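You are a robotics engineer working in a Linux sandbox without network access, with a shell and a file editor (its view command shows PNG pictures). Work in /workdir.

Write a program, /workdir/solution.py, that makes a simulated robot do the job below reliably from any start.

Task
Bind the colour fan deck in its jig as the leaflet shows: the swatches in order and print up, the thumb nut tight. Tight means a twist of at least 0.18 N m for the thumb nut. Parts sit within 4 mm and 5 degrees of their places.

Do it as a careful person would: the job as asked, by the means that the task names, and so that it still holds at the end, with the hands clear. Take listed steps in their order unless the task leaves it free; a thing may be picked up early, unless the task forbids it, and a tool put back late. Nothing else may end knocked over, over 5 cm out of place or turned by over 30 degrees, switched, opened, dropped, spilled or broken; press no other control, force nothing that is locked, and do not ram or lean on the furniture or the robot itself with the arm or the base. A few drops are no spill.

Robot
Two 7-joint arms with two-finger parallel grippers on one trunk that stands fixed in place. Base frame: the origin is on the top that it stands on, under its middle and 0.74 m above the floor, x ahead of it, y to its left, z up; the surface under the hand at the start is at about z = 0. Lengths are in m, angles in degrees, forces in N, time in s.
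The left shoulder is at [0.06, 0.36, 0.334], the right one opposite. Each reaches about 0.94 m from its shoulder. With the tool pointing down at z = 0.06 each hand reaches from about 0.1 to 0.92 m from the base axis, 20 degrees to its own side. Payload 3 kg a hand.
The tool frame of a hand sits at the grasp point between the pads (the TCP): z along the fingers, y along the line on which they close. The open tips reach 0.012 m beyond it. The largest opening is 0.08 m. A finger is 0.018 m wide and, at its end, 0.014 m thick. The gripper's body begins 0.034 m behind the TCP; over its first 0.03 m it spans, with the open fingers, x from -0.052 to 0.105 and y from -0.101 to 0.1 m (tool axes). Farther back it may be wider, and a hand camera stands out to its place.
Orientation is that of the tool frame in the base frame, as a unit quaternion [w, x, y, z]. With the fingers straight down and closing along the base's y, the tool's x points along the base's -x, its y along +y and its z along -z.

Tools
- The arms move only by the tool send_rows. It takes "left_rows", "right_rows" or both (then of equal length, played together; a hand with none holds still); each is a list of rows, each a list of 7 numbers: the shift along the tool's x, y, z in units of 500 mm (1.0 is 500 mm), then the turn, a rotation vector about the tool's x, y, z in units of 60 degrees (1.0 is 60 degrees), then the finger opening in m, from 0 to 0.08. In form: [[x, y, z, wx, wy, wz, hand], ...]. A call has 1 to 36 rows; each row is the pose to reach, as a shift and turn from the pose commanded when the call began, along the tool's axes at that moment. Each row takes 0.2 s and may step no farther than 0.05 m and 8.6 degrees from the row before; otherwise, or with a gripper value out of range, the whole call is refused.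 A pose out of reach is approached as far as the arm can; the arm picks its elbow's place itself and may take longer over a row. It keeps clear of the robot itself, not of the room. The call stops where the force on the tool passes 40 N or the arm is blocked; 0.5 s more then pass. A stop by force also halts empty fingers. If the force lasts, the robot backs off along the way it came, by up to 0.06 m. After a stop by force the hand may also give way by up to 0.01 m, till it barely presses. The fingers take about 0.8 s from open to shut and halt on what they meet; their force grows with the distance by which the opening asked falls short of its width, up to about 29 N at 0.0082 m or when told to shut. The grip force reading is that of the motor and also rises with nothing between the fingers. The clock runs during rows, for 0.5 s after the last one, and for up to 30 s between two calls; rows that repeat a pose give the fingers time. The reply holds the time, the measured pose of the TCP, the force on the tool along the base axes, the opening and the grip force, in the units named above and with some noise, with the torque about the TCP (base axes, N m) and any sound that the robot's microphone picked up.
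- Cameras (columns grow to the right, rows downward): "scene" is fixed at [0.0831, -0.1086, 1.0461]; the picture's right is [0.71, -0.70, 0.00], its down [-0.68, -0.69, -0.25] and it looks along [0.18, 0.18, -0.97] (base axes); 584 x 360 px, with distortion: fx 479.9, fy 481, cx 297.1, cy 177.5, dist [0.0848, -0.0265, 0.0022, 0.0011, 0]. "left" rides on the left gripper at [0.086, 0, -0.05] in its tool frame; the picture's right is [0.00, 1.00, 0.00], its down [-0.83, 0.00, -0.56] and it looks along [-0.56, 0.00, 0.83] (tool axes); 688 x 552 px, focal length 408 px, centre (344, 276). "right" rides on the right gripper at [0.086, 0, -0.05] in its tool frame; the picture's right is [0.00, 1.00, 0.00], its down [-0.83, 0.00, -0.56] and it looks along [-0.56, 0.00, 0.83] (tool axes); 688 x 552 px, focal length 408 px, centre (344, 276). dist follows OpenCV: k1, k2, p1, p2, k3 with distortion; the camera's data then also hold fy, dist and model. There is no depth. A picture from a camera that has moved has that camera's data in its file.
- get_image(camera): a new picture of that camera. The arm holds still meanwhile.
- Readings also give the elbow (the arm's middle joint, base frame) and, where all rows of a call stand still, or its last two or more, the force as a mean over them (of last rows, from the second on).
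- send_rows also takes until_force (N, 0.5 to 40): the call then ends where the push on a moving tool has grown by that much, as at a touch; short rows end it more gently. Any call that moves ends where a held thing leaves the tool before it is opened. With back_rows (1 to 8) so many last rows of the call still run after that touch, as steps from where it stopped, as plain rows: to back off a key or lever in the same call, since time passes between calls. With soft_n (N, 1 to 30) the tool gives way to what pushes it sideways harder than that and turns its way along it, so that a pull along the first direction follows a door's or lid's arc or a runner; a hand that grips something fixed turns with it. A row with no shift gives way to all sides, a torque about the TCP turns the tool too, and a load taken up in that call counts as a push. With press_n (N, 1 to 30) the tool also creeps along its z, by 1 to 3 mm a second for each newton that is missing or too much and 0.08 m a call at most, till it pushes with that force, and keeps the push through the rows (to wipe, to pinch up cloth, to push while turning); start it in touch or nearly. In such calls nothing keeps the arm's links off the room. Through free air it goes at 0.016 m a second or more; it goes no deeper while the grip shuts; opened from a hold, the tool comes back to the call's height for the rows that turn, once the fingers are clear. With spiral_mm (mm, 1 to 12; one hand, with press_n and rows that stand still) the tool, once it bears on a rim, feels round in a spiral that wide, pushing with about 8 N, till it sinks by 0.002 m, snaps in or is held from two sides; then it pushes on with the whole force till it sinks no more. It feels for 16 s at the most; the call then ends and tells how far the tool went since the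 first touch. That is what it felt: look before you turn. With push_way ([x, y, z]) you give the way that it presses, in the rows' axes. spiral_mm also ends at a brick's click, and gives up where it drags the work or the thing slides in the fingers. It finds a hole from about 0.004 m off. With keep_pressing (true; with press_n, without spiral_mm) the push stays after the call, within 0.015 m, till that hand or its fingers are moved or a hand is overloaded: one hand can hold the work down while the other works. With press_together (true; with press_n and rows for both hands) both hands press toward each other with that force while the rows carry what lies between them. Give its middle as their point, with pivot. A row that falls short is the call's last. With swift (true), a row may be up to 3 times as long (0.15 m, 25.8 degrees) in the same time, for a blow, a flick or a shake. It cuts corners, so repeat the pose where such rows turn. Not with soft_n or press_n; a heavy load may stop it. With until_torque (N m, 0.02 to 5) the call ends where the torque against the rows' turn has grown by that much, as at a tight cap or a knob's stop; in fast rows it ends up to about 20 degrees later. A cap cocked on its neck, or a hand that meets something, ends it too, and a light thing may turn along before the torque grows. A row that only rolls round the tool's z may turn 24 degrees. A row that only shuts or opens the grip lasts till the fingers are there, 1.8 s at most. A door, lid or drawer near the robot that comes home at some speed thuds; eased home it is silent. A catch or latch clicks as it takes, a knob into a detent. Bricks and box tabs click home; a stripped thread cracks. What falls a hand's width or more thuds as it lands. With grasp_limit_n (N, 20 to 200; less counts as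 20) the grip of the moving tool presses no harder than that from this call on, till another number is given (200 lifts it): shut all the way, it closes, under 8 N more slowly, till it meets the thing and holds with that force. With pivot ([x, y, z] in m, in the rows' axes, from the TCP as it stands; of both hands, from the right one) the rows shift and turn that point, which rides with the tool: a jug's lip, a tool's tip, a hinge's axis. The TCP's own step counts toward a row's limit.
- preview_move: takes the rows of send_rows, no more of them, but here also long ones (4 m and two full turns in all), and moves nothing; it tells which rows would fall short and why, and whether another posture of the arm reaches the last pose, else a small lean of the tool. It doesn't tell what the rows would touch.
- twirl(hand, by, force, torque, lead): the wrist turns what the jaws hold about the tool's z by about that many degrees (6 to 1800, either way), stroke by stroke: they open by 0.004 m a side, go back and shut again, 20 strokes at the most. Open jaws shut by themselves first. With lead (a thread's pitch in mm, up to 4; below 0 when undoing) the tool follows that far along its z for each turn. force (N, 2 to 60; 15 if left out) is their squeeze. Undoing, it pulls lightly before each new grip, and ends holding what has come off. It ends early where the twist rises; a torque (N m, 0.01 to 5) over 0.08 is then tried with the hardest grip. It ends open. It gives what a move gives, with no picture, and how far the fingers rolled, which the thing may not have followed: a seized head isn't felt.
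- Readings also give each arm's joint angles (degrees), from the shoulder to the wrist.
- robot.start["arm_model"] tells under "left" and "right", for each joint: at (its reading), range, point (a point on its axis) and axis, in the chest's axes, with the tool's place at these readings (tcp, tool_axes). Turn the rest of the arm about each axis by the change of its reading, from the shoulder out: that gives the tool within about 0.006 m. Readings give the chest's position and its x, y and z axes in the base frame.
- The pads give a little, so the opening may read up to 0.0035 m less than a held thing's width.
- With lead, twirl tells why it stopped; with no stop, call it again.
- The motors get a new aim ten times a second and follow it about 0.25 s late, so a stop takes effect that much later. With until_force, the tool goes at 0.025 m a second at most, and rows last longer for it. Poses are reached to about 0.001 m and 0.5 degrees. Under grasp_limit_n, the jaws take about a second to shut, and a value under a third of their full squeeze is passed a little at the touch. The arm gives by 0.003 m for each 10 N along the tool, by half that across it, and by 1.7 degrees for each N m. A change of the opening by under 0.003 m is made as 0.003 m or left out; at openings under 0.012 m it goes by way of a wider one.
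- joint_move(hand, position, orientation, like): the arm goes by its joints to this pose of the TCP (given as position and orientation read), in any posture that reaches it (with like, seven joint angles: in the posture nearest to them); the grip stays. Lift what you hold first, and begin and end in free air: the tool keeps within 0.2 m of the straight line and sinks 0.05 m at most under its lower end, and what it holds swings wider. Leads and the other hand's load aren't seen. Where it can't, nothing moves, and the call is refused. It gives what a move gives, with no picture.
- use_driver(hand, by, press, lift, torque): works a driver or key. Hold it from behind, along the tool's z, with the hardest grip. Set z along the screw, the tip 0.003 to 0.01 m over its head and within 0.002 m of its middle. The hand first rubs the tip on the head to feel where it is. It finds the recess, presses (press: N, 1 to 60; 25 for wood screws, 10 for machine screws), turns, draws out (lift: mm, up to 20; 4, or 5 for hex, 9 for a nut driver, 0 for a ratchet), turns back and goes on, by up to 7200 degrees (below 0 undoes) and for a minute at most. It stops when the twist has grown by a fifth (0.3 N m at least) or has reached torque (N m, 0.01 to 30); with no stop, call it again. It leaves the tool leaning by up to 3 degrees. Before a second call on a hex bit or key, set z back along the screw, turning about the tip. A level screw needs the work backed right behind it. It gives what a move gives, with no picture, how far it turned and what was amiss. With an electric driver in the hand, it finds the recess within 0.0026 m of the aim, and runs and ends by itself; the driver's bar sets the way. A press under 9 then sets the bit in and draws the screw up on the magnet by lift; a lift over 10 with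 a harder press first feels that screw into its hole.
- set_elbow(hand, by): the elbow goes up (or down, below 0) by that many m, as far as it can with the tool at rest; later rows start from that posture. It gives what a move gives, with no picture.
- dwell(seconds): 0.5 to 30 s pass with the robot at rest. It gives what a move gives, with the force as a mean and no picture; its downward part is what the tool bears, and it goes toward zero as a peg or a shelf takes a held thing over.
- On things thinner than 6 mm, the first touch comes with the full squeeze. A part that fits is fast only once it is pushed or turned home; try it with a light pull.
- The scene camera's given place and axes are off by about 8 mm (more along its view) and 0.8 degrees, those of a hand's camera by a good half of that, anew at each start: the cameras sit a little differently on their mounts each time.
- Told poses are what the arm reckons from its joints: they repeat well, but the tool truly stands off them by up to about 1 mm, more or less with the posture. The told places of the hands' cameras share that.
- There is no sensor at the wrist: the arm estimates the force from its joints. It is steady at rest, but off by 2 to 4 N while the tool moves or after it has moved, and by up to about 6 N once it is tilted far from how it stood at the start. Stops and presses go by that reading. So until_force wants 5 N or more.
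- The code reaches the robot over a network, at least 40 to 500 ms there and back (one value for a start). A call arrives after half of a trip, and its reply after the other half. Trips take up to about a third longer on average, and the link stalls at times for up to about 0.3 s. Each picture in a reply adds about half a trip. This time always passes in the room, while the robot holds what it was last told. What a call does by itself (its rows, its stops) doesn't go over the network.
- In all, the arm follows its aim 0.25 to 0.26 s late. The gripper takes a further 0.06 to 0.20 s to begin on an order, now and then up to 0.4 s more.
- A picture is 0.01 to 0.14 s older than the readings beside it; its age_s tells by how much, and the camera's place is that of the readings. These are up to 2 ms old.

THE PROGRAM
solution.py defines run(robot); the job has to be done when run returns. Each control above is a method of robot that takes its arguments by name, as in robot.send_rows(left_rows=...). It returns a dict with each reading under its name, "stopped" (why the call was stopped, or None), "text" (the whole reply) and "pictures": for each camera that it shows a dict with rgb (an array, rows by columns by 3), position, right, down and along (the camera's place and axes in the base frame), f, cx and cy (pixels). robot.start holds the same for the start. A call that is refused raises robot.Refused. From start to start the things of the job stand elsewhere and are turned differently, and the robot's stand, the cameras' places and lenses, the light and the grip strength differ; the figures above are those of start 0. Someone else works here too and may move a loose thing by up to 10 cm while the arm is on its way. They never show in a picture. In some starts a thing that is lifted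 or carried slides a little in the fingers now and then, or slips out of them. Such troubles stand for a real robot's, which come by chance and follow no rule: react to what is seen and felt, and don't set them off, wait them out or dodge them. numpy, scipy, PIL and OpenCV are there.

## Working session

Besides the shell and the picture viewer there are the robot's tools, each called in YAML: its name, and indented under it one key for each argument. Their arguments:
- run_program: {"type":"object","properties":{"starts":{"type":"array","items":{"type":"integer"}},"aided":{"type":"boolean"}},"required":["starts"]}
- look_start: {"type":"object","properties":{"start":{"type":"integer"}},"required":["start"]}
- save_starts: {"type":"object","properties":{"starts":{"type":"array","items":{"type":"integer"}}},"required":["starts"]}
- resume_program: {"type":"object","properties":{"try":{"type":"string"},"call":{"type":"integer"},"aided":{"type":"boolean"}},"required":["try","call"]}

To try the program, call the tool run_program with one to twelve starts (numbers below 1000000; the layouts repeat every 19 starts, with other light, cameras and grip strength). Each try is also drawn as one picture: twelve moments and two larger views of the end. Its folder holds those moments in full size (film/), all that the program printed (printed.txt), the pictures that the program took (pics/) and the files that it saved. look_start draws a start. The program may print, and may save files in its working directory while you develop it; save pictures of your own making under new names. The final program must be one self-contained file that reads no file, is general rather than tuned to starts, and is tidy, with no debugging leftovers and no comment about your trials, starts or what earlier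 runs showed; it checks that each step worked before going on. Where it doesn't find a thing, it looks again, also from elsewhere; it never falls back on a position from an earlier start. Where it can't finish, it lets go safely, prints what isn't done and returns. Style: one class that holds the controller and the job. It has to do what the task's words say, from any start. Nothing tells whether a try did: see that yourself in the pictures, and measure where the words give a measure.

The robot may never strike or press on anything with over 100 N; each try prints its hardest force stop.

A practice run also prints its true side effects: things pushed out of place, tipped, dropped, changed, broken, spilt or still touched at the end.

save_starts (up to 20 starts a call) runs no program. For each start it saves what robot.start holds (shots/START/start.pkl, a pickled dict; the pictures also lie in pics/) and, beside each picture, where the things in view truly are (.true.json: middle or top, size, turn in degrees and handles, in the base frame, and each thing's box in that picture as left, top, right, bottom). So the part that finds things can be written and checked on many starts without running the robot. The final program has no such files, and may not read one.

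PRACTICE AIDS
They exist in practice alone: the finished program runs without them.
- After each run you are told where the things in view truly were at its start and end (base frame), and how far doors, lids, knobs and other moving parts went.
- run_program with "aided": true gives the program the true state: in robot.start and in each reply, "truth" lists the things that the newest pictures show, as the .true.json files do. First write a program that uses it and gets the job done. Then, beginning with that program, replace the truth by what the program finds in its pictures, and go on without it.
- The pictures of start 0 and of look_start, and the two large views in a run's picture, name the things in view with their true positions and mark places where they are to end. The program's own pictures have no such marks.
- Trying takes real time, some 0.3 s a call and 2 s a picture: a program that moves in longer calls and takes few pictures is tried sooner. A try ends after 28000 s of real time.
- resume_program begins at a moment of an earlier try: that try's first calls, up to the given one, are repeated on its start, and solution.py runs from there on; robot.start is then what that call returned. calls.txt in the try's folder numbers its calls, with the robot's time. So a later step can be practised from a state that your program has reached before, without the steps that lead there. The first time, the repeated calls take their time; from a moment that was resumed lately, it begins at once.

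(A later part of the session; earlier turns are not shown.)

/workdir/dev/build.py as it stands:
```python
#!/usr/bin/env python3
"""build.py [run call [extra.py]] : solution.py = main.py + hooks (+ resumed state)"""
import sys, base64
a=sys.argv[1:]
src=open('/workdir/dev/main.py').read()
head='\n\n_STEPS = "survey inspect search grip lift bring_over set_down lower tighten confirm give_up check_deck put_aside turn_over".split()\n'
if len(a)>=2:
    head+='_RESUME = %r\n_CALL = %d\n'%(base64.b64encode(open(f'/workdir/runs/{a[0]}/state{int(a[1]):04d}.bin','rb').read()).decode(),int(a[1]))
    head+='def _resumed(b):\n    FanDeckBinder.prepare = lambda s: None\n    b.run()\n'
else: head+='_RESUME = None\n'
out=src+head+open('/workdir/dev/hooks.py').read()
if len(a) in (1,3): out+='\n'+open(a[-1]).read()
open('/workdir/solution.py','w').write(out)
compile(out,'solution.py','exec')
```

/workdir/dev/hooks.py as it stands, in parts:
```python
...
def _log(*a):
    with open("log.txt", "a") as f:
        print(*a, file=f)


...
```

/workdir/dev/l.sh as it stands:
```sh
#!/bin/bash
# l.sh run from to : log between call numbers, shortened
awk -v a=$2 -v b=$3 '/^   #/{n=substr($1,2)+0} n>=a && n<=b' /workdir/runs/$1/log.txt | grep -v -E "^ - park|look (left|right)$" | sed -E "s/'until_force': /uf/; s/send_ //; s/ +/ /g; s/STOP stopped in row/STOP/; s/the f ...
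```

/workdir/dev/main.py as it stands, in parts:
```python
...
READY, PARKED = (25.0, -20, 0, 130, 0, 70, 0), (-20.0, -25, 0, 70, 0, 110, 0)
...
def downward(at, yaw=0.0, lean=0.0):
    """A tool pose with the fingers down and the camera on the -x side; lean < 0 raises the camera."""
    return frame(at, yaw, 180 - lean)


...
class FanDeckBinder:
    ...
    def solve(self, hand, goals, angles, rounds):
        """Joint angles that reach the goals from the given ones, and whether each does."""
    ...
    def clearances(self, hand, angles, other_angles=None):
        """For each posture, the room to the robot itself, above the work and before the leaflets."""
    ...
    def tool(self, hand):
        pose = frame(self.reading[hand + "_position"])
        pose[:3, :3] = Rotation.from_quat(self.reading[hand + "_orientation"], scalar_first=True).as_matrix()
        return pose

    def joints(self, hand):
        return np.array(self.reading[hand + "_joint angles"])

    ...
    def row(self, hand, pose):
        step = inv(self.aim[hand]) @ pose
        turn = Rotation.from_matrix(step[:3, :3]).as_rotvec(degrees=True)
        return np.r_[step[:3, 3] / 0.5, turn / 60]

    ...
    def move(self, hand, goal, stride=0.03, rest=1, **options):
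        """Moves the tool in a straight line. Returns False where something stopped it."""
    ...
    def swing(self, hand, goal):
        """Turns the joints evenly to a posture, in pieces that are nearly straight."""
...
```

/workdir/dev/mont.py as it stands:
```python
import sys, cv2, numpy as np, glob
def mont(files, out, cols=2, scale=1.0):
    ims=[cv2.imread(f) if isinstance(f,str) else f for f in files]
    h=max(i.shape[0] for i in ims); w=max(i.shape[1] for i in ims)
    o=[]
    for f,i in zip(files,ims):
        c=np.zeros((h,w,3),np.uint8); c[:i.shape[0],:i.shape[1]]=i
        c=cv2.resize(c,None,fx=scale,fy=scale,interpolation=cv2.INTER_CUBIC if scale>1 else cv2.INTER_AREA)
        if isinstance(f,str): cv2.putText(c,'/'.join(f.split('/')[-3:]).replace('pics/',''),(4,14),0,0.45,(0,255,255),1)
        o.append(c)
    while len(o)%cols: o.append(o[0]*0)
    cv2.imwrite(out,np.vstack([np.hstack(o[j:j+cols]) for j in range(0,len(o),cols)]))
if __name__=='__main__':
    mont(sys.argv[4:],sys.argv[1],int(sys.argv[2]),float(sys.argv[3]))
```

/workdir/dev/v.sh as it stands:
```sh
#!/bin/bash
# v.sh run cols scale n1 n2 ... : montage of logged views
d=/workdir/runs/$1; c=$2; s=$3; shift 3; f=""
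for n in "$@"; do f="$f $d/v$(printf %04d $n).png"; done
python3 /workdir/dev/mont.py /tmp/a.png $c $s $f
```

run_program:
  starts: [17,10,7,1]
  aided: true

```text
start 17: the program ran to its end; ended at 887 s after 469 calls; force stops 0; side effects: none; picture: runs/023_start17/film.png
truly, at the start (base frame, m): back cover middle [0.368, -0.058, 0.031], turned -83.0 degrees; purple swatch middle [0.411, 0.119, 0.016], turned -74.0 degrees; blue swatch middle [0.253, -0.315, 0.016], turned -90.0 degrees; teal swatch middle [0.236, 0.147, 0.016], turned 106.0 degrees; green swatch middle [0.413, -0.315, 0.016], turned -90.0 degrees; yellow swatch middle [0.278, 0.003, 0.016], turned -74.0 degrees; orange swatch middle [0.39, 0.191, 0.016], turned -74.0 degrees; red swatch middle [0.253, -0.39, 0.016], turned 90.0 degrees; pink swatch middle [0.257, 0.075, 0.016], turned -74.0 degrees; front cover middle [0.412, -0.24, 0.016], turned -90.0 degrees; spacer collar middle [0.204, -0.131, 0.005], turned -3.0 degrees; thumb nut middle [0.579, -0.427, 0.007], turned -144.0 degrees; leaflet middle [0.62, -0.133, 0.133], turned -94.0 degrees; ribbed drying board middle [0.333, -0.315, 0.007], turned -90.0 degrees; orange tester pot middle [0.404, -0.491, 0.026], turned -120.0 degrees; sign arch middle [0.479, -0.57, 0.048], turned -90.0 degrees
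truly, at the end (base frame, m): back cover middle [0.334, -0.13, 0.048], turned -91.0 degrees; purple swatch middle [0.334, -0.13, 0.024], turned -90.0 degrees; blue swatch middle [0.335, -0.13, 0.028], turned -91.0 degrees; teal swatch middle [0.334, -0.129, 0.032], turned -91.0 degrees; green swatch middle [0.334, -0.13, 0.036], turned -91.0 degrees; yellow swatch middle [0.335, -0.13, 0.04], turned -91.0 degrees; orange swatch middle [0.334, -0.129, 0.044], turned -91.0 degrees; red swatch middle [0.333, -0.13, 0.048], turned -91.0 degrees; pink swatch middle [0.334, -0.13, 0.052], turned -91.0 degrees; front cover middle [0.334, -0.13, 0.056], turned -90.0 degrees; spacer collar middle [0.288, -0.129, 0.062], turned -143.0 degrees; thumb nut middle [0.287, -0.129, 0.073], turned 17.0 degrees
Trying again: something is in the way beside the blue swatch.
The fan deck is bound.

start 10: the program ran to its end; ended at 278 s after 199 calls; force stops 0; side effects: none; picture: runs/023_start10/film.png
truly, at the start (base frame, m): back cover middle [0.194, -0.242, 0.045], turned -58.0 degrees; purple swatch middle [0.362, 0.138, 0.016], turned -65.0 degrees; blue swatch middle [0.237, -0.319, 0.016], turned -92.0 degrees; teal swatch middle [0.185, 0.139, 0.016], turned 115.0 degrees; green swatch middle [0.397, -0.326, 0.016], turned -92.0 degrees; yellow swatch middle [0.248, 0.003, 0.016], turned -65.0 degrees; orange swatch middle [0.33, 0.206, 0.016], turned -65.0 degrees; red swatch middle [0.234, -0.394, 0.016], turned 88.0 degrees; pink swatch middle [0.216, 0.071, 0.016], turned -65.0 degrees; front cover middle [0.4, -0.251, 0.016], turned -92.0 degrees; spacer collar middle [0.453, -0.151, 0.005], turned -150.0 degrees; thumb nut middle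 [0.556, -0.407, 0.007], turned 77.0 degrees; leaflet middle [0.59, -0.125, 0.133], turned -87.0 degrees; ribbed drying board middle [0.317, -0.323, 0.007], turned -92.0 degrees; orange tester pot middle [0.404, -0.491, 0.026], turned -120.0 degrees; sign arch middle [0.479, -0.57, 0.048], turned -90.0 degrees
truly, at the end (base frame, m): back cover middle [0.194, -0.242, 0.045], turned -58.0 degrees; purple swatch middle [0.362, 0.138, 0.016], turned -65.0 degrees; blue swatch middle [0.237, -0.319, 0.016], turned -92.0 degrees; teal swatch middle [0.185, 0.139, 0.016], turned 115.0 degrees; green swatch middle [0.397, -0.326, 0.016], turned -92.0 degrees; yellow swatch middle [0.248, 0.003, 0.016], turned -65.0 degrees; orange swatch middle [0.33, 0.206, 0.016], turned -65.0 degrees; red swatch middle [0.234, -0.394, 0.016], turned 88.0 degrees; pink swatch middle [0.216, 0.071, 0.016], turned -65.0 degrees; front cover middle [0.4, -0.251, 0.016], turned -92.0 degrees; spacer collar middle [0.453, -0.151, 0.005], turned -150.0 degrees; thumb nut middle [0.556, -0.407, 0.007], turned 77.0 degrees
Trying again: no arm reaches the back cover.
Trying again: no arm reaches the back cover.
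Trying again: no arm reaches the back cover.
Trying again: no arm reaches the back cover.
Trying again: no arm reaches the back cover.
Trying again: no arm reaches the back cover.
Trying again: no arm reaches the back cover.
Trying again: no arm reaches the back cover.
Trying again: no arm reaches the back cover.
Trying again: no arm reaches the back cover.
Stopped: the back cover could not be fitted. Not done: back cover, purple swatch, blue swatch, teal swatch, green swatch, yellow swatch, orange swatch, red swatch, pink swatch, front cover, spacer collar, thumb nut

start 7: the program ran to its end; ended at 533 s after 316 calls; force stops 0; side effects: none; picture: runs/023_start7/film.png
truly, at the start (base frame, m): back cover middle [0.464, -0.115, 0.038], turned 125.0 degrees; purple swatch middle [0.404, 0.157, 0.016], turned -82.0 degrees; blue swatch middle [0.296, -0.261, 0.016], turned -93.0 degrees; teal swatch middle [0.235, 0.209, 0.016], turned 98.0 degrees; green swatch middle [0.456, -0.268, 0.016], turned -93.0 degrees; yellow swatch middle [0.256, 0.06, 0.016], turned -82.0 degrees; orange swatch middle [0.394, 0.231, 0.016], turned -82.0 degrees; red swatch middle [0.293, -0.336, 0.016], turned 87.0 degrees; pink swatch middle [0.246, 0.135, 0.016], turned -82.0 degrees; front cover middle [0.46, -0.193, 0.016], turned -93.0 degrees; spacer collar middle [0.437, 0.05, 0.01], turned 142.0 degrees; leaflet middle [0.644, -0.051, 0.133], turned -90.0 degrees; ribbed drying board middle [0.325, 0.146, 0.007], turned -82.0 degrees; ribbed drying board middle [0.376, -0.265, 0.007], turned -93.0 degrees; sign arch middle [0.479, -0.52, 0.048], turned -90.0 degrees; orange tester pot middle [0.404, -0.441, 0.026], turned -120.0 degrees
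truly, at the end (base frame, m): back cover middle [0.335, -0.05, 0.022], turned 74.0 degrees; purple swatch middle [0.361, -0.025, 0.008], turned -81.0 degrees; blue swatch middle [0.296, -0.261, 0.016], turned -93.0 degrees; teal swatch middle [0.235, 0.209, 0.016], turned 98.0 degrees; green swatch middle [0.456, -0.268, 0.016], turned -93.0 degrees; yellow swatch middle [0.256, 0.06, 0.016], turned -82.0 degrees; orange swatch middle [0.394, 0.231, 0.016], turned -82.0 degrees; red swatch middle [0.293, -0.336, 0.016], turned 87.0 degrees; pink swatch middle [0.246, 0.135, 0.016], turned -82.0 degrees; front cover middle [0.46, -0.193, 0.016], turned -93.0 degrees; spacer collar middle [0.437, 0.05, 0.01], turned 142.0 degrees
Trying again: the purple swatch is not between the fingers.
Trying again: something is in the way beside the purple swatch.
Trying again: something is in the way beside the purple swatch.
Trying again: something is in the way beside the purple swatch.
Trying again: something is in the way beside the purple swatch.
Trying again: something is in the way beside the purple swatch.
Trying again: something is in the way beside the purple swatch.
Trying again: something is in the way beside the purple swatch.
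Trying again: something is in the way beside the purple swatch.
Trying again: something is in the way beside the purple swatch.
Stopped: the purple swatch could not be fitted. Not done: purple swatch, blue swatch, teal swatch, green swatch, yellow swatch, orange swatch, red swatch, pink swatch, front cover, spacer collar, thumb nut

start 1: the program ran to its end; ended at 1730 s after 880 calls; force stops 0; side effects: none; picture: runs/023_start1/film.png
truly, at the start (base frame, m): back cover middle [0.132, -0.098, 0.031], turned -120.0 degrees; purple swatch middle [0.373, 0.059, 0.016], turned -90.0 degrees; blue swatch middle [0.214, -0.32, 0.016], turned -91.0 degrees; teal swatch middle [0.212, 0.133, 0.016], turned 90.0 degrees; green swatch middle [0.374, -0.323, 0.016], turned -91.0 degrees; yellow swatch middle [0.214, -0.017, 0.016], turned -90.0 degrees; orange swatch middle [0.372, 0.134, 0.016], turned -90.0 degrees; red swatch middle [0.213, -0.395, 0.016], turned 89.0 degrees; pink swatch middle [0.213, 0.058, 0.016], turned -90.0 degrees; front cover middle [0.376, -0.248, 0.016], turned -91.0 degrees; thumb nut middle [0.483, -0.401, 0.007], turned 16.0 degrees; leaflet middle [0.566, -0.118, 0.133], turned -91.0 degrees; ribbed drying board middle [0.294, -0.321, 0.007], turned -91.0 degrees; ribbed drying board middle [0.293, 0.058, 0.007], turned -90.0 degrees; orange tester pot middle [0.354, -0.491, 0.026], turned -120.0 degrees; sign arch middle [0.429, -0.57, 0.048], turned -90.0 degrees
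truly, at the end (base frame, m): back cover middle [0.285, -0.13, 0.049], turned -90.0 degrees; purple swatch middle [0.285, -0.13, 0.024], turned -90.0 degrees; blue swatch middle [0.285, -0.13, 0.028], turned -90.0 degrees; teal swatch middle [0.286, -0.13, 0.032], turned -90.0 degrees; green swatch middle [0.285, -0.13, 0.036], turned -90.0 degrees; yellow swatch middle [0.285, -0.13, 0.04], turned -90.0 degrees; orange swatch middle [0.285, -0.13, 0.044], turned -90.0 degrees; red swatch middle [0.213, -0.395, 0.016], turned 89.0 degrees; pink swatch middle [0.213, 0.058, 0.016], turned -90.0 degrees; front cover middle [0.376, -0.248, 0.016], turned -91.0 degrees; thumb nut middle [0.483, -0.401, 0.007], turned 16.0 degrees
Trying again: the blue swatch is not between the fingers.
Trying again: no arm gets at the red swatch.
Trying again: neither camera gets a view.
Trying again: neither camera gets a view.
Trying again: neither camera gets a view.
Trying again: neither camera gets a view.
Trying again: neither camera gets a view.
Trying again: neither camera gets a view.
Trying again: neither camera gets a view.
Trying again: neither camera gets a view.
Trying again: neither camera gets a view.
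Stopped: the red swatch could not be fitted. Not done: red swatch, pink swatch, front cover, spacer collar, thumb nut
```

```bash
cd /workdir/dev; ./l.sh 023_start1 0 900 230 | grep -E "STOP|REFUSED|SETBACK|== |preview|grasp|POSTURE" | head -60
```

```text
 POSTURE differs [ 8. 0. -8. -0. -1. 0. 1.] [ 0. -6. 2. 82. 7. 107. 12.]
 POSTURE differs [ 11. -0. -11. 0. 0. -0. -0.] [ -0. 3. 7. 107. -4. 104. 0.]
 POSTURE differs [ 15. -0. -15. 0. -0. -0. 0.] [-17. -3. -1. 114. -10. 101. -16.]
== install back cover call 70 clock 122.2 real 119 cpu 35
 POSTURE differs [-11. -0. 11. -0. 1. 0. -1.] [ 79. -1. -1. 149. 29. 28. 94.]
 grasp left [0.0 0.0 50.0 | -0.0 0.0 180.0] slot None
 POSTURE differs [ 28. -0. -28. -0. 0. -0. -0.] [ 38. 0. 43. 146. -5. 39. -125.]
 #103 181s l {uf9} at [ 237.8 -131.6 73.7] F [-0.6, 0.5, 2.4] op 0.0078 g 37 STOP 16 (left hand): FORCE
 #111 198s l {uf9} at [ 238.5 -130.4 74. ] F [0.2, -0.4, 0.9] op 0.0078 g 37 STOP 16 (left hand): FORCE
== install purple call 126 clock 223.9 real 193 cpu 39
 grasp left [42.0 0.0 5.0 | 180.0 0.0 180.0] slot None
== install blue call 151 clock 258.5 real 226 cpu 41
 grasp left [62.0 0.0 5.0 | -0.0 0.0 180.0] slot [421.3 60.5 17.9 | -179.5 0.0 0.0]
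 grasp left [42.0 0.0 5.0 | 180.0 0.0 180.0] slot None
 #200 347s joint l at [374.1 37.1 117. ] F [-0.1, -1.0, 0.8] op 0.0000 g 26 STOP stopped (left hand): the held thing left the tool; the commanded pose is now the measured one 
 POSTURE differs [ -24. -10. 4. 16. -1. -5. -178.] [ 66. 18. -0. 131. 1. 30. 65.]
SETBACK in bring_over the blue is not between the fingers
 grasp left [42.0 0.0 5.0 | 180.0 0.0 180.0] slot None
== install teal call 242 clock 415.6 real 347 cpu 47
 grasp right [42.0 0.0 6.0 | 180.0 -10.0 180.0] slot None
== install green call 271 clock 460.4 real 386 cpu 48
 grasp left [42.0 0.0 5.0 | 180.0 0.0 180.0] slot None
== install yellow call 299 clock 504.3 real 422 cpu 49
 grasp left [42.0 0.0 5.0 | 180.0 0.0 180.0] slot None
== install orange call 324 clock 537.2 real 453 cpu 51
 grasp left [42.0 0.0 5.0 | 180.0 0.0 180.0] slot None
 POSTURE differs [ 11. -0. -11. 0. 0. -0. -1.] [ 34. -1. 2. 160. 0. 21. 36.]
== install red call 349 clock 569.9 real 484 cpu 52
 grasp left [42.0 0.0 6.0 | 180.0 10.0 180.0] slot None
 grasp left [24.0 0.0 5.0 | 180.0 0.0 180.0] slot None
 grasp left [42.0 0.0 6.0 | 180.0 10.0 180.0] slot None
 grasp left [24.0 0.0 5.0 | 180.0 0.0 180.0] slot None
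 grasp left [62.0 0.0 6.0 | 180.0 10.0 180.0] slot None
 grasp left [42.0 0.0 6.0 | 180.0 -10.0 180.0] slot None
 grasp left [42.0 0.0 6.0 | 180.0 10.0 180.0] slot None
 grasp left [24.0 0.0 5.0 | 180.0 0.0 180.0] slot None
SETBACK in inspect neither camera gets a view
SETBACK in inspect neither camera gets a view
SETBACK in inspect neither camera gets a view
SETBACK in inspect neither camera gets a view
SETBACK in inspect neither camera gets a view
SETBACK in inspect neither camera gets a view
SETBACK in inspect neither camera gets a view
SETBACK in inspect neither camera gets a view
SETBACK in inspect neither camera gets a view
SETBACK in install the red could not be fitted
```

View /workdir/runs/023_start7/film.png

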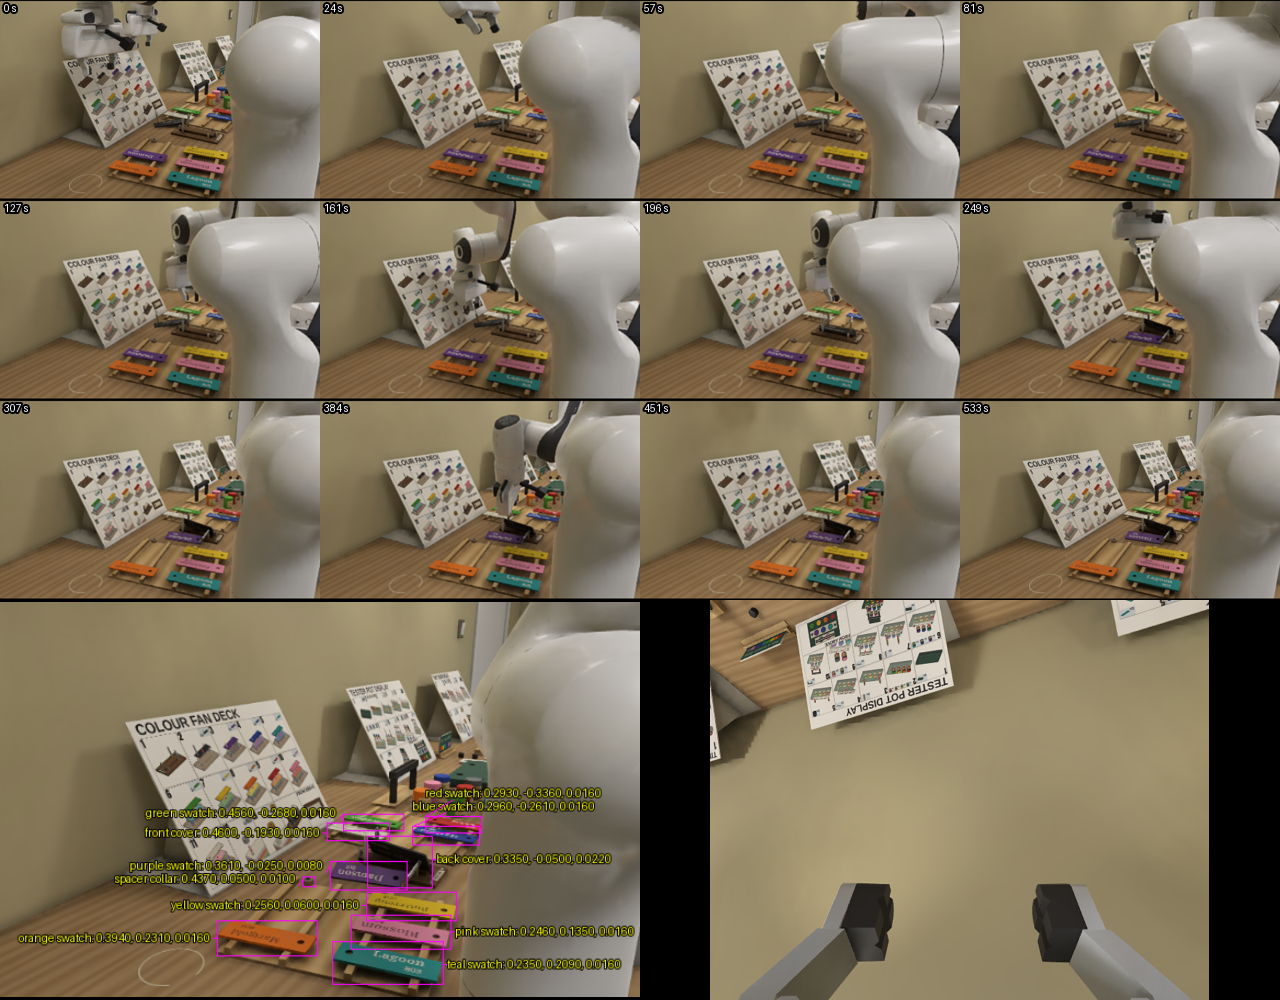

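```bash
cd /workdir/dev; ./l.sh 023_start7 0 900 230 | grep -n -E "STOP|REFUSED|SETBACK|== |preview|grasp" | head -12; n=$(grep -m1 "install purple" ../runs/023_start7/log.txt | awk '{print $6}'); ./l.sh 023_start7 $((n-3)) $((n+32)) 200
```

```text
210:== install back cover call 71 clock 126.8 real 120 cpu 35
226: grasp left [0.0 0.0 50.0 | -30.0 0.0 180.0] slot None
293:== install purple call 112 clock 197.4 real 170 cpu 39
294: grasp left [42.0 0.0 5.0 | 180.0 0.0 180.0] slot None
311: #125 217s joint l at [354.6 -35.2 118. ] F [1.5, 0.9, 1.3] op 0.0000 g 17 STOP stopped (left hand): the held thing left the tool; the commanded pose is now the measured one 
312:SETBACK in bring_over the purple is not between the fingers
324: grasp left [42.0 0.0 8.6 | 180.0 0.0 180.0] slot None
333: #143 244s l {uf8} at [354.1 -20.5 26.2] F [0.5, -0.7, 0.3] op 0.0475 g 0 STOP 3 (left hand): FORCE
334:SETBACK in grip something is in the way beside the purple
351: grasp right [42.0 0.0 8.6 | 180.0 0.0 180.0] slot None
363: #164 280s r {uf8} at [355.2 -19.6 22.8] F [1.1, -1.1, 2.1] op 0.0479 g 0 STOP 4 (right hand): FORCE
364:SETBACK in grip something is in the way beside the purple
 #110 196s joint l at [354.5 -86.5 134.7] F [0.5, -0.5, 2.4] op 0.0196 g 0 
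 #111 197s l at [354.6 -86.5 134.6] F [0.6, -0.7, 2.1] op 0.0800 g 0 
 fit jig v[109, 112] [334.3 -79.8 0.0 | -0.0 0.0 0.0] share 0.79 moved 0.7 mm 0.2 deg 
 fit jig v[109, 112] [334.3 -79.8 0.0 | -0.0 0.0 0.0] share 0.80 moved 0.7 mm 0.2 deg 
 fit back cover v[109, 112] [286.5 -79.4 21.8 | -0.5 -0.1 -0.3] share 0.75 moved 0.6 mm 0.6 deg T [ -1. 0.2 -29.1]
== install purple call 112 clock 197.4 real 170 cpu 39
 grasp left [42.0 0.0 5.0 | 180.0 0.0 180.0] slot None
 #113 201s joint l at [399.4 157.6 117.1] F [1.6, -1.4, 1.6] op 0.0800 g 0 
 - grip left purple call 114
 #115 202s l at [399.3 157.2 116.9] F [1.4, -1.3, 1.5] op 0.0480 g 0 
 fit purple v[116] [356.6 150.7 18.8 | 8.1 0.3 0.2] share 1.00 moved 1.1 mm 0.3 deg T [-0.4 0.5 0.5]
 #117 207s l {uf8} at [398.7 157.1 43.2] F [-2.0, -1.6, 0.5] op 0.0480 g 0 
 fit purple v[118] [356.9 150.6 18.1 | 8.1 -0.1 0.1] share 1.00 moved 0.7 mm 0.4 deg T [-0.1 0.3 0.2]
 fit purple v[116, 118] [356.8 150.6 18.3 | 8.1 0.0 -0.1] share 1.00 moved 0.5 mm 0.4 deg T [-0.2 0.4 0.3]
 #119 208s l at [398.5 156.8 38. ] F [-0.6, -0.9, -0.7] op 0.0480 g 0 
 #120 210s l {uf8} at [398.4 157.1 23.6] F [-0.4, -0.4, 1.7] op 0.0480 g 0 
 fit purple v[121] [356.8 150.6 18.1 | 8.1 0.1 0.1] share 1.00 moved 0.1 mm 0.2 deg T [-0.2 0.3 0.1]
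 fit purple v[116, 118, 121] [356.8 150.6 18.1 | 8.1 -0.0 -0.0] share 1.00 moved 0.1 mm 0.1 deg T [-0.2 0.3 0.2]
 #122 212s l at [398.3 157.3 23.4] F [-0.3, -0.3, 1.6] op 0.0393 g 25 
 - lift left call 122
 #123 214s l at [398.5 156.8 43. ] F [-0.1, -0.1, 1.3] op 0.0393 g 25 
 #124 215s l at [398. 157.3 117.5] F [1.6, 0.2, 0.2] op 0.0390 g 24 
 - bring_over left call 124
 #125 217s joint l at [354.6 -35.2 118. ] F [1.5, 0.9, 1.3] op 0.0000 g 17 STOP stopped (left hand): the held thing left the tool; the commanded pose is now the measured one 
SETBACK in bring_over the purple is not between the fingers
 #126 219s l at [356.2 -33. 118.6] F [0.0, -0.2, 2.4] op 0.0120 g 0 
 - search purple call 126
 #127 221s joint l at [365.4 -40.7 301.6] F [1.7, -0.2, 0.0] op 0.0120 g 0 
 #128 223s l at [365.3 -41. 301.4] F [1.9, -1.1, -0.1] op 0.0795 g 0 
 fit purple v[129] [312.2 -27.1 18.0 | 6.5 0.0 -0.0] share 0.79 moved 2.4 mm 1.5 deg T [-0.6 1.3 9. ]
 - inspect purple call 129
 #130 225s joint l at [372. -33.3 172.3] F [1.4, -1.2, 1.1] op 0.0795 g 0 
 #131 226s l at [371.9 -33.2 172.4] F [1.3, -1.3, 1.3] op 0.0795 g 0 
 #133 229s joint l at [352.1 -29.1 173.2] F [2.0, -0.3, -0.2] op 0.0795 g 0 
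 #134 230s l at [352. -28.8 173.1] F [0.9, 0.0, -0.1] op 0.0795 g 0 
 fit purple v[132, 135] [311.9 -27.3 10.6 | 6.5 1.4 -12.1] share 0.98 moved 8.3 mm 12.3 deg T [-0.9 0.7 0.5]
 grasp left [42.0 0.0 8.6 | 180.0 0.0 180.0] slot None
 #136 235s joint l at [353.8 -20.1 121.9] F [2.3, -0.4, 1.7] op 0.0795 g 0 
 - grip left purple call 137
 #138 237s l at [353.7 -20.2 121.8] F [2.8, -0.1, 2.6] op 0.0475 g 0 
 fit purple v[139] [311.5 -27.6 11.7 | 6.6 1.9 -10.5] share 0.98 moved 1.3 mm 1.7 deg T [-1.4 0.5 1.1]
 #140 241s l {uf8} at [353.5 -17.5 38.3] F [0.9, 1.8, 3.2] op 0.0475 g 0 
 fit purple v[141] [311.8 -27.8 10.3 | 6.6 1.3 -10.2] share 0.99 moved 1.4 mm 0.7 deg T [-1. 0.4 0.3]
 fit purple v[139, 141] [311.7 -27.7 10.6 | 6.6 1.4 -10.1] share 0.99 moved 1.2 mm 0.6 deg T [-1.1 0.4 0.4]
 #142 243s l at [353.3 -18.2 32.4] F [1.6, -0.1, 2.1] op 0.0475 g 0 
 #143 244s l {uf8} at [354.1 -20.5 26.2] F [0.5, -0.7, 0.3] op 0.0475 g 0 STOP 3 (left hand): FORCE
SETBACK in grip something is in the way beside the purple
 #144 246s l at [353.4 -19.5 114.5] F [1.8, -2.1, 1.8] op 0.0475 g 0 
 - search purple call 144
```

```bash
cd /workdir/dev; ./v.sh 023_start7 3 0.62 129 132 135
```

```text
(no output)
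```

View /tmp/a.png

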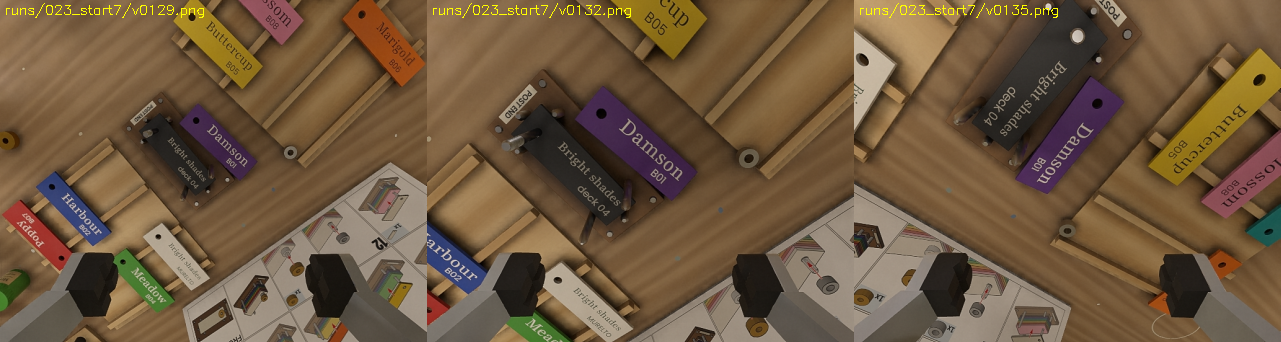

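```bash
cd /workdir/runs; for d in */; do [ -f $d/log.txt ] && awk -v d=$d '/== install/{p=$3} /- lift/{n++} /left the tool/{print d,p,"lift",n,$1,$2,$3,$5,$6,$7,$8,$9,$10}' $d/log.txt; done; for d in 01[0-9]_* 023*; do echo -n "$d:$(grep -c -- '- lift' $d/log.txt) "; done; cd ../dev; ./l.sh 023_start1 349 362 200; ./l.sh 023_start17 0 900 200 | grep -B3 -A1 "SETBACK"
```

```text
011_start0/ purple lift  #107 140s send_ at [354.2 154. 117.4] F [0.3,
011_start0/ blue lift  #238 314s send_ at [325. -27.2 144.8] F [0.6,
013_start0/ blue lift  #138 196s joint at [ 300.1 -180.2 114. ]
013_start4/ teal lift  #168 272s joint at [233.2 221.7 116.3] F [-0.3,
017_start1/ yellow lift 7 #327 498s send_ at [213.8 -16.9 121.7] F [-0.8,
017_start3/ orange lift 7 #272 504s joint at [350.2 114.4 123.9] F [-1.6,
020_start4/  lift 1 #389 590s send_ at [ 543.6 -266.9 90.5] F
023_start1/ blue lift 4 #200 347s joint at [374.1 37.1 117. ] F
023_start7/ purple lift 2 #125 217s joint at [354.6 -35.2 118. ] F
010_start0:0 010_start19:0 011_start0:0 012_start0:0 013_start0:0 013_start4:0 014_start0:0 015_start0:0 016_start0:0 017_start1:9 017_start2:0 017_start3:13 017_start4:13 018_start0:0 019_start4:1 023_start1:9 023_start10:0 023_start17:12 023_start7:2  fit jig v[349] [285.0 -129.1 -0.0 | 0.1 -0.0 0.0] share 0.76 moved 0.3 mm 0.2 deg 
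 fit jig v[349] [285.1 -129.0 -0.0 | 0.1 -0.0 -0.0] share 0.75 moved 0.3 mm 0.2 deg 
 fit orange v[349] [237.4 -129.0 45.9 | -0.2 0.2 -0.1] share 0.79 moved 0.2 mm 0.4 deg T [-0.1 0.8 -0.3]
== install red call 349 clock 569.9 real 484 cpu 52
 grasp left [42.0 0.0 6.0 | 180.0 10.0 180.0] slot None
 #350 576s joint l at [ 272.7 -276.2 117.5] F [0.1, -0.1, 1.1] op 0.0522 g 0 
 #351 579s l at [ 229.3 -369.4 118. ] F [0.4, 1.1, 1.2] op 0.0522 g 0 
 grasp left [24.0 0.0 5.0 | 180.0 0.0 180.0] slot None
 #352 581s l at [ 242.9 -342.2 118.1] F [-0.1, -0.8, 0.7] op 0.0522 g 0 
 #353 582s joint l at [ 301.9 -334.6 163.2] F [-1.8, -0.1, 0.8] op 0.0522 g 0 
 #354 584s joint l at [ 285.8 -276.4 117.1] F [0.0, -2.1, 0.2] op 0.0522 g 0 
 #355 586s l at [ 256.3 -345.5 116.4] F [-0.1, -0.7, 1.4] op 0.0522 g 0 
 grasp left [42.0 0.0 6.0 | 180.0 10.0 180.0] slot None
 #356 588s l at [ 267.2 -319.7 116.9] F [1.7, -1.1, 0.7] op 0.0522 g 0 
 #357 590s joint l at [ 293.1 -298.5 116.9] F [-1.2, 0.1, 0.5] op 0.0522 g 0 
 #358 592s joint l at [ 272.6 -276.5 117.9] F [1.7, -1.1, 1.3] op 0.0522 g 0 
 #359 595s l at [ 229.2 -369.7 118. ] F [-0.4, 2.5, 2.4] op 0.0522 g 0 
 grasp left [24.0 0.0 5.0 | 180.0 0.0 180.0] slot None
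 #360 597s l at [ 254.4 -314.2 118.4] F [-0.1, -0.6, 0.2] op 0.0522 g 0 
 #361 599s joint l at [ 284.7 -276.6 117. ] F [-1.9, -0.6, 1.0] op 0.0522 g 0 
 #362 602s l at [ 256.9 -345.8 116.6] F [0.1, 0.8, 1.2] op 0.0522 g 0 
 grasp left [62.0 0.0 6.0 | 180.0 10.0 180.0] slot None
 fit blue v[134, 136] [206.1 -316.5 16.9 | 0.3 -0.1 -0.0] share 1.00 moved 0.9 mm 0.2 deg T [ 0.6 -1.3 -1. ]
 #137 211s l at [ 279.9 -315.7 37.5] F [1.4, -1.1, -1.4] op 0.0481 g 0 
 #138 213s l {uf8} at [ 279.8 -316. 26.9] F [1.7, -0.8, -0.6] op 0.0483 g 0 STOP 5 (left hand): FORCE
SETBACK in grip something is in the way beside the blue
 #139 214s l at [ 280.3 -316.3 113.8] F [2.5, -1.4, -0.7] op 0.0481 g 0 
```

```bash
cd /workdir/runs; sed -n '349,356p' 023_start1/calls.txt | cut -c1-300; cat ../dev/x_reach.py | head -60; ls 023_start1/state*
```

```text
349 570.0 s get_image
350 575.7 s joint_move
351 579.1 s send_rows
352 581.0 s send_rows
353 582.4 s joint_move
354 584.0 s joint_move
355 586.4 s send_rows
356 588.4 s send_rows
def run(robot):
    proxy = _Proxy(robot)
    b = FanDeckBinder(proxy)
    b.frontier[:] = 0.5
    out = []
    def go(hand, p, q):
        quaternion = Rotation.from_matrix(p[:3, :3]).as_quat(scalar_first=True)
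        b.reading = proxy.joint_move(hand=hand, position=p[:3, 3].tolist(), orientation=quaternion.tolist(), like=q.tolist())
        b.aim[hand] = p
    try:
        b.park("right", np.array([0.25, -0.36, 0]))
        for foot, bearing, r0, yaw, z in (((0.06, -0.36), -8, .3, 180, .118), ((0.06, -0.36), 40, .3, 180, .118), ((0.06, -0.36), 10, .3, 180, .2), ((0.06, -0.36), -8, .3, 0, .118), ((0.06, -0.36), 40, .3, 0, .118), ((0.06, -0.36), 10, .3, -80, .17), ((0.06, -0.36), 10, .3, 80, .17),
                                          ((0, 0), 0, .22, 0, .118), ((0.06, 0.36), -30, .34, 0, .118)):
            d = np.array([np.cos(np.radians(bearing)), np.sin(np.radians(bearing)), 0])
            p = downward(np.r_[foot, z] + r0 * d, yaw)
            b.travel("left", b.postures("left", [p], [p])[0][0])
            for r in np.arange(r0 - .015, 0.1, -0.015):
                p = downward(np.r_[foot, z] + r * d, yaw)
                q, ok = b.solve("left", p[None], b.joints("left")[None], 20)
                c = b.clearances("left", q, b.joints("right"))[0, 0]
                try:
                    go("left", p, q[0])
                except robot.Refused as e:
                    e2 = downward(np.r_[foot, z] + 0.05 * d, yaw)
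                    _log("EDGE", foot, bearing, yaw, z, "r %.3f model %.3f" % (r, c), ok, q.round(), e, robot.preview_move(left_rows=[[*b.row("left", e2).tolist(), 0.08]])["text"][35:110])
                    out.append((q[0], b.joints("right")))
                    break
            b.move("left", downward(np.r_[foot, z] + r0 * d, yaw))
        _pk.dump(out, open("edge.pkl", "wb"))
    except BaseException:
        print(_tb.format_exc())
023_start1/state0070.bin
023_start1/state0126.bin
023_start1/state0151.bin
023_start1/state0242.bin
023_start1/state0271.bin
023_start1/state0299.bin
023_start1/state0324.bin
023_start1/state0349.bin
```

```bash
cd /workdir/dev; cat > x_r2.py <<'E'
def _resumed(b):
    r=b.robot
    def txt(o): return " / ".join(l for l in o["text"].split("\n") if not l.startswith(("left_", "right_", "chest", "clock")))[:420]
    b.aim["left"]=b.tool("left")
    _log("J", b.joints("left"), b.joints("right"))
    for j1 in (-20, 20, -60):
        if j1!=-20:
            b.swing("right", np.array((j1,)+PARKED[1:]))
        for yaw,lean,x in ((0,10,.219),(0,0,.237),(0,20,.219),(0,0,.2)):
          for z in (.118,.025):
            a=downward((0.28,-0.28,z),180+yaw,lean); g=downward((x,-.398,z),180+yaw,lean)
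            rows=[[*b.row("left",p).tolist(),0.05] for p in (a,g)]
            q,ok=b.solve("left",g[None],b.joints("left")[None],30)
            _log(j1,lean,x,z,ok,q.round(),b.clearances("left",q,b.joints("right")).round(3),txt(r.r.preview_move(left_rows=rows)))
    b.move("left",downward((.237,-.398,.118),180,0),0.02)
    _log(txt(b.reading), b.joints("left"), b.clearances("left",b.joints("left")[None],b.joints("right")))
E
python3 - <<'E'
import shutil; shutil.copy('/workdir/runs/023_start1/state0349.bin','/workdir/runs/023_start1/state0350.bin')
E
./build.py 023_start1 350 x_r2.py
```

```text
(no output)
```

resume_program:
  try: "023_start1"
  call: 350

```text
start 1: the program ran to its end; ended at 593 s after 28 calls; force stops 0; side effects: none; picture: runs/024_start1/film.png
truly, at the start (base frame, m): back cover middle [0.132, -0.098, 0.031], turned -120.0 degrees; purple swatch middle [0.373, 0.059, 0.016], turned -90.0 degrees; blue swatch middle [0.214, -0.32, 0.016], turned -91.0 degrees; teal swatch middle [0.212, 0.133, 0.016], turned 90.0 degrees; green swatch middle [0.374, -0.323, 0.016], turned -91.0 degrees; yellow swatch middle [0.214, -0.017, 0.016], turned -90.0 degrees; orange swatch middle [0.372, 0.134, 0.016], turned -90.0 degrees; red swatch middle [0.213, -0.395, 0.016], turned 89.0 degrees; pink swatch middle [0.213, 0.058, 0.016], turned -90.0 degrees; front cover middle [0.376, -0.248, 0.016], turned -91.0 degrees; thumb nut middle [0.483, -0.401, 0.007], turned 16.0 degrees; leaflet middle [0.566, -0.118, 0.133], turned -91.0 degrees; ribbed drying board middle [0.294, -0.321, 0.007], turned -91.0 degrees; ribbed drying board middle [0.293, 0.058, 0.007], turned -90.0 degrees; orange tester pot middle [0.354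, -0.491, 0.026], turned -120.0 degrees; sign arch middle [0.429, -0.57, 0.048], turned -90.0 degrees
truly, at the end (base frame, m): back cover middle [0.285, -0.13, 0.049], turned -90.0 degrees; purple swatch middle [0.285, -0.13, 0.024], turned -90.0 degrees; blue swatch middle [0.285, -0.13, 0.028], turned -90.0 degrees; teal swatch middle [0.286, -0.13, 0.032], turned -90.0 degrees; green swatch middle [0.285, -0.13, 0.036], turned -90.0 degrees; yellow swatch middle [0.285, -0.13, 0.04], turned -90.0 degrees; orange swatch middle [0.285, -0.13, 0.044], turned -90.0 degrees; red swatch middle [0.213, -0.395, 0.016], turned 89.0 degrees; pink swatch middle [0.213, 0.058, 0.016], turned -90.0 degrees; front cover middle [0.376, -0.248, 0.016], turned -91.0 degrees; spacer collar middle [0.113, -0.024, 0.005], turned -31.0 degrees; thumb nut middle [0.483, -0.401, 0.007], turned 16.0 degrees; ribbed drying board middle [0.293, 0.058, 0.007], turned -90.0 degrees; leaflet middle [0.566, -0.118, 0.133], turned -91.0 degrees; ribbed drying board middle [0.294, -0.321, 0.007], turned -91.0 degrees
```

```bash
cd /workdir/runs; cat 024_start1/log.txt | sed -E 's/ +/ /g' | cut -c1-330
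```

```text
J [ 65.4 15.8 0.5 130.7 0.3 32.9 65.7] [-20.2 -25.1 0.1 70.2 0.1 109.9 -0.3]
-20 10 0.219 0.118 [False] [[113. 86. -83. 62. 90. 90. 118.]] [[-0.055 0.014 0.211]] every row is in reach
-20 10 0.219 0.025 [False] [[111. 90. -75. 60. 90. 81. 118.]] [[-0.031 -0.078 0.169]] every row is in reach
-20 0 0.237 0.118 [False] [[115. 90. -89. 65. 90. 86. 118.]] [[-0.062 0.014 0.211]] every row is in reach
-20 0 0.237 0.025 [False] [[114. 94. -81. 62. 90. 77. 118.]] [[-0.038 -0.077 0.17 ]] every row is in reach
-20 20 0.219 0.118 [ True] [[ 55. 70. 40. 50. -19. 73. -100.]] [[0.019 0.014 0.179]] left hand would fall short: row 1, 2 (row 1: joint 7 at its end (1 is at the shoulder); short by 0.027 m and 36.0 degrees; another posture of the arm reaches the last pose)
-20 20 0.219 0.025 [ True] [[ 57. 81. 41. 42. -24. 70. -102.]] [[ 0.034 -0.079 0.137]] left hand would fall short: row 1, 2 (row 1: joint 7 at its end (1 is at the shoulder); short by 0.034 m and 33.0 degrees; another posture of the arm reaches the last pose)
-20 0 0.2 0.118 [False] [[120. 90. -89. 68. 90. 86. 118.]] [[-0.069 0.014 0.24 ]] every row is in reach
-20 0 0.2 0.025 [False] [[118. 94. -80. 65. 90. 77. 118.]] [[-0.046 -0.077 0.198]] every row is in reach
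 #351 580s joint r at [ 362.5 -250.4 834.4] F [0.1, -1.6, -0.8] op 0.0518 g 0 
20 10 0.219 0.118 [ True] [[ 60. 63. 29. 57. -18. 67. -98.]] [[0.023 0.014 0.192]] every row is in reach
20 10 0.219 0.025 [ True] [[ 62. 73. 28. 52. -19. 62. -99.]] [[ 0.021 -0.079 0.149]] every row is in reach
20 0 0.237 0.118 [ True] [[ 63. 61. 25. 59. -24. 65. -94.]] [[0.012 0.014 0.192]] every row is in reach
20 0 0.237 0.025 [ True] [[ 65. 71. 23. 54. -25. 59. -94.]] [[ 0.012 -0.079 0.15 ]] every row is in reach
20 20 0.219 0.118 [ True] [[ 58. 68. 33. 50. -12. 73. -102.]] [[0.04 0.014 0.179]] left hand would fall short: row 1, 2 (row 1: joint 7 at its end (1 is at the shoulder); short by 0.027 m and 36.0 degrees; another posture of the arm reaches the last pose)
20 20 0.219 0.025 [ True] [[ 61. 79. 32. 43. -13. 69. -105.]] [[ 0.034 -0.079 0.137]] left hand would fall short: row 1, 2 (row 1: joint 7 at its end (1 is at the shoulder); short by 0.034 m and 33.0 degrees; another posture of the arm reaches the last pose)
20 0 0.2 0.118 [ True] [[ 64. 59. 25. 63. -24. 63. -90.]] [[-0.018 0.014 0.222]] every row is in reach
20 0 0.2 0.025 [ True] [[ 66. 69. 23. 59. -26. 57. -90.]] [[-0.015 -0.079 0.179]] every row is in reach
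 #352 584s joint r at [ 362. -471. 835.3] F [0.9, 1.1, -1.4] op 0.0518 g 0 
 #353 586s joint r at [ 220.4 -639.3 834.8] F [-0.5, -0.9, -0.5] op 0.0518 g 0 
-60 10 0.219 0.118 [ True] [[ 60. 63. 29. 57. -18. 67. -98.]] [[-0.05 0.014 0.192]] every row is in reach
-60 10 0.219 0.025 [ True] [[ 62. 73. 28. 52. -19. 62. -99.]] [[-0.005 -0.079 0.149]] every row is in reach
-60 0 0.237 0.118 [ True] [[ 63. 61. 25. 59. -24. 65. -94.]] [[-0.062 0.014 0.192]] every row is in reach
-60 0 0.237 0.025 [ True] [[ 65. 71. 23. 54. -25. 59. -94.]] [[-0.003 -0.079 0.15 ]] every row is in reach
-60 20 0.219 0.118 [ True] [[ 58. 68. 33. 50. -12. 73. -102.]] [[-0.018 0.014 0.179]] left hand would fall short: row 1, 2 (row 1: joint 7 at its end (1 is at the shoulder); short by 0.027 m and 36.0 degrees; another posture of the arm reaches the last pose)
-60 20 0.219 0.025 [ True] [[ 61. 79. 32. 43. -13. 69. -105.]] [[ 0.012 -0.079 0.137]] left hand would fall short: row 1, 2 (row 1: joint 7 at its end (1 is at the shoulder); short by 0.034 m and 33.0 degrees; another posture of the arm reaches the last pose)
-60 0 0.2 0.118 [ True] [[ 64. 59. 25. 63. -24. 63. -90.]] [[-0.09 0.014 0.222]] every row is in reach
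-60 0 0.2 0.025 [ True] [[ 66. 69. 23. 59. -26. 57. -90.]] [[-0.015 -0.079 0.179]] every row is in reach
 #354 593s send_ l at [316.8 -10.1 91.1] F [0.1, -0.7, 0.5] op 0.0522 g 0 
left joints allow a turn about the tool's z of: [300.0, -90.0] [ 48.7 13.3 5.1 142.6 14.7 30.5 39.2] [[ 0.17112429 -0.01269162 0.14509617]]
END calls 354 clock 592.6 real 11 cpu 2
```

```bash
cd /workdir/dev; cat > x_r2.py <<'E'
def _resumed(b):
    r=b.robot; b.reading=r.start
    def txt(o): return " / ".join(l for l in o["text"].split("\n") if not l.startswith(("left_", "right_", "chest", "clock")))[:300].replace("left hand would fall short: ","")
    b.aim["left"]=b.tool("left")
    _log("J", b.joints("left"), b.joints("right"))
    for j1 in (-20, 20):
        if j1!=-20:
            b.swing("right", np.array((j1,)+PARKED[1:]))
        for lean,x in ((10,.219),(0,.237)):
          for z in (.118,.025):
            a=downward((0.28,-0.28,z),180,lean); g=downward((x,-.398,z),180,lean)
            rows=[[*b.row("left",p).tolist(),0.05] for p in (a,g)]
            q,ok=b.solve("left",g[None],b.joints("left")[None],30)
            _log(j1,lean,x,z,b.clearances("left",q,b.joints("right")).round(3)[0,0],txt(r.r.preview_move(left_rows=rows)))
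    b.move("left",downward((.237,-.398,.118),180,0),0.02)
    _log(txt(b.reading), b.joints("left"), b.clearances("left",b.joints("left")[None],b.joints("right")))
E
./build.py 023_start1 350 x_r2.py
```

```text
(no output)
```

resume_program:
  try: "023_start1"
  call: 350

```text
start 1: the program ran to its end; ended at 583 s after 10 calls; force stops 0; side effects: none; picture: runs/025_start1/film.png
truly, at the start (base frame, m): back cover middle [0.132, -0.098, 0.031], turned -120.0 degrees; purple swatch middle [0.373, 0.059, 0.016], turned -90.0 degrees; blue swatch middle [0.214, -0.32, 0.016], turned -91.0 degrees; teal swatch middle [0.212, 0.133, 0.016], turned 90.0 degrees; green swatch middle [0.374, -0.323, 0.016], turned -91.0 degrees; yellow swatch middle [0.214, -0.017, 0.016], turned -90.0 degrees; orange swatch middle [0.372, 0.134, 0.016], turned -90.0 degrees; red swatch middle [0.213, -0.395, 0.016], turned 89.0 degrees; pink swatch middle [0.213, 0.058, 0.016], turned -90.0 degrees; front cover middle [0.376, -0.248, 0.016], turned -91.0 degrees; thumb nut middle [0.483, -0.401, 0.007], turned 16.0 degrees; leaflet middle [0.566, -0.118, 0.133], turned -91.0 degrees; ribbed drying board middle [0.294, -0.321, 0.007], turned -91.0 degrees; ribbed drying board middle [0.293, 0.058, 0.007], turned -90.0 degrees; orange tester pot middle [0.354, -0.491, 0.026], turned -120.0 degrees; sign arch middle [0.429, -0.57, 0.048], turned -90.0 degrees
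truly, at the end (base frame, m): back cover middle [0.285, -0.13, 0.049], turned -90.0 degrees; purple swatch middle [0.285, -0.13, 0.024], turned -90.0 degrees; blue swatch middle [0.285, -0.13, 0.028], turned -90.0 degrees; teal swatch middle [0.286, -0.13, 0.032], turned -90.0 degrees; green swatch middle [0.285, -0.13, 0.036], turned -90.0 degrees; yellow swatch middle [0.285, -0.13, 0.04], turned -90.0 degrees; orange swatch middle [0.285, -0.13, 0.044], turned -90.0 degrees; red swatch middle [0.213, -0.395, 0.016], turned 89.0 degrees; pink swatch middle [0.213, 0.058, 0.016], turned -90.0 degrees; front cover middle [0.376, -0.248, 0.016], turned -91.0 degrees; thumb nut middle [0.483, -0.401, 0.007], turned 16.0 degrees; green tester pot middle [0.272, -0.491, 0.026], turned -105.0 degrees; teal tester pot middle [0.19, -0.491, 0.026], turned -50.0 degrees; ribbed drying board middle [0.294, -0.321, 0.007], turned -91.0 degrees; orange tester pot middle [0.354, -0.491, 0.026], turned -120.0 degrees; sign arch middle [0.429, -0.57, 0.048], turned -90.0 degrees
```

```bash
cd /workdir/runs; cat 025_start1/log.txt | sed -E 's/ +/ /g' | cut -c1-330
```

```text
J [ 42.4 43.5 32.2 94.8 -15.9 51.8 -103.4] [-20.2 -25.1 0.1 70.2 0.1 109.9 -0.3]
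-20 10 0.219 0.118 -0.016 row 2 (row 2: the arm would meet the other arm; short by 0.033 m and 0.0 degrees; no clear posture reaches the last pose from here; it does with the tool turned by [-30.0, 0.0, 5.0] degrees about the base axes)
-20 10 0.219 0.025 0.018 every row is in reach
-20 0 0.237 0.118 -0.03 row 2 (row 2: the arm would meet the other arm; short by 0.052 m and 0.0 degrees; no clear posture reaches the last pose from here; it does with the tool turned by [-30.0, 0.0, 0.0] degrees about the base axes)
-20 0 0.237 0.025 0.012 every row is in reach
 #351 579s joint r at [ 362.6 -249.6 834.3] F [1.8, -4.1, -0.7] op 0.0518 g 0 
20 10 0.219 0.118 0.023 every row is in reach
20 10 0.219 0.025 0.021 every row is in reach
20 0 0.237 0.118 0.012 every row is in reach
20 0 0.237 0.025 0.012 every row is in reach
 #352 583s send_ l at [ 237.5 -399. 118.4] F [-0.7, 0.2, 0.8] op 0.0522 g 0 
left joints allow a turn about the tool's z of: [120.0, -30.0] [ 50. 72.4 55.4 55.5 -54.5 74.2 -85. ] [[0.02710959 0.01410539 0.19182241]]
END calls 352 clock 583.1 real 5 cpu 1
```

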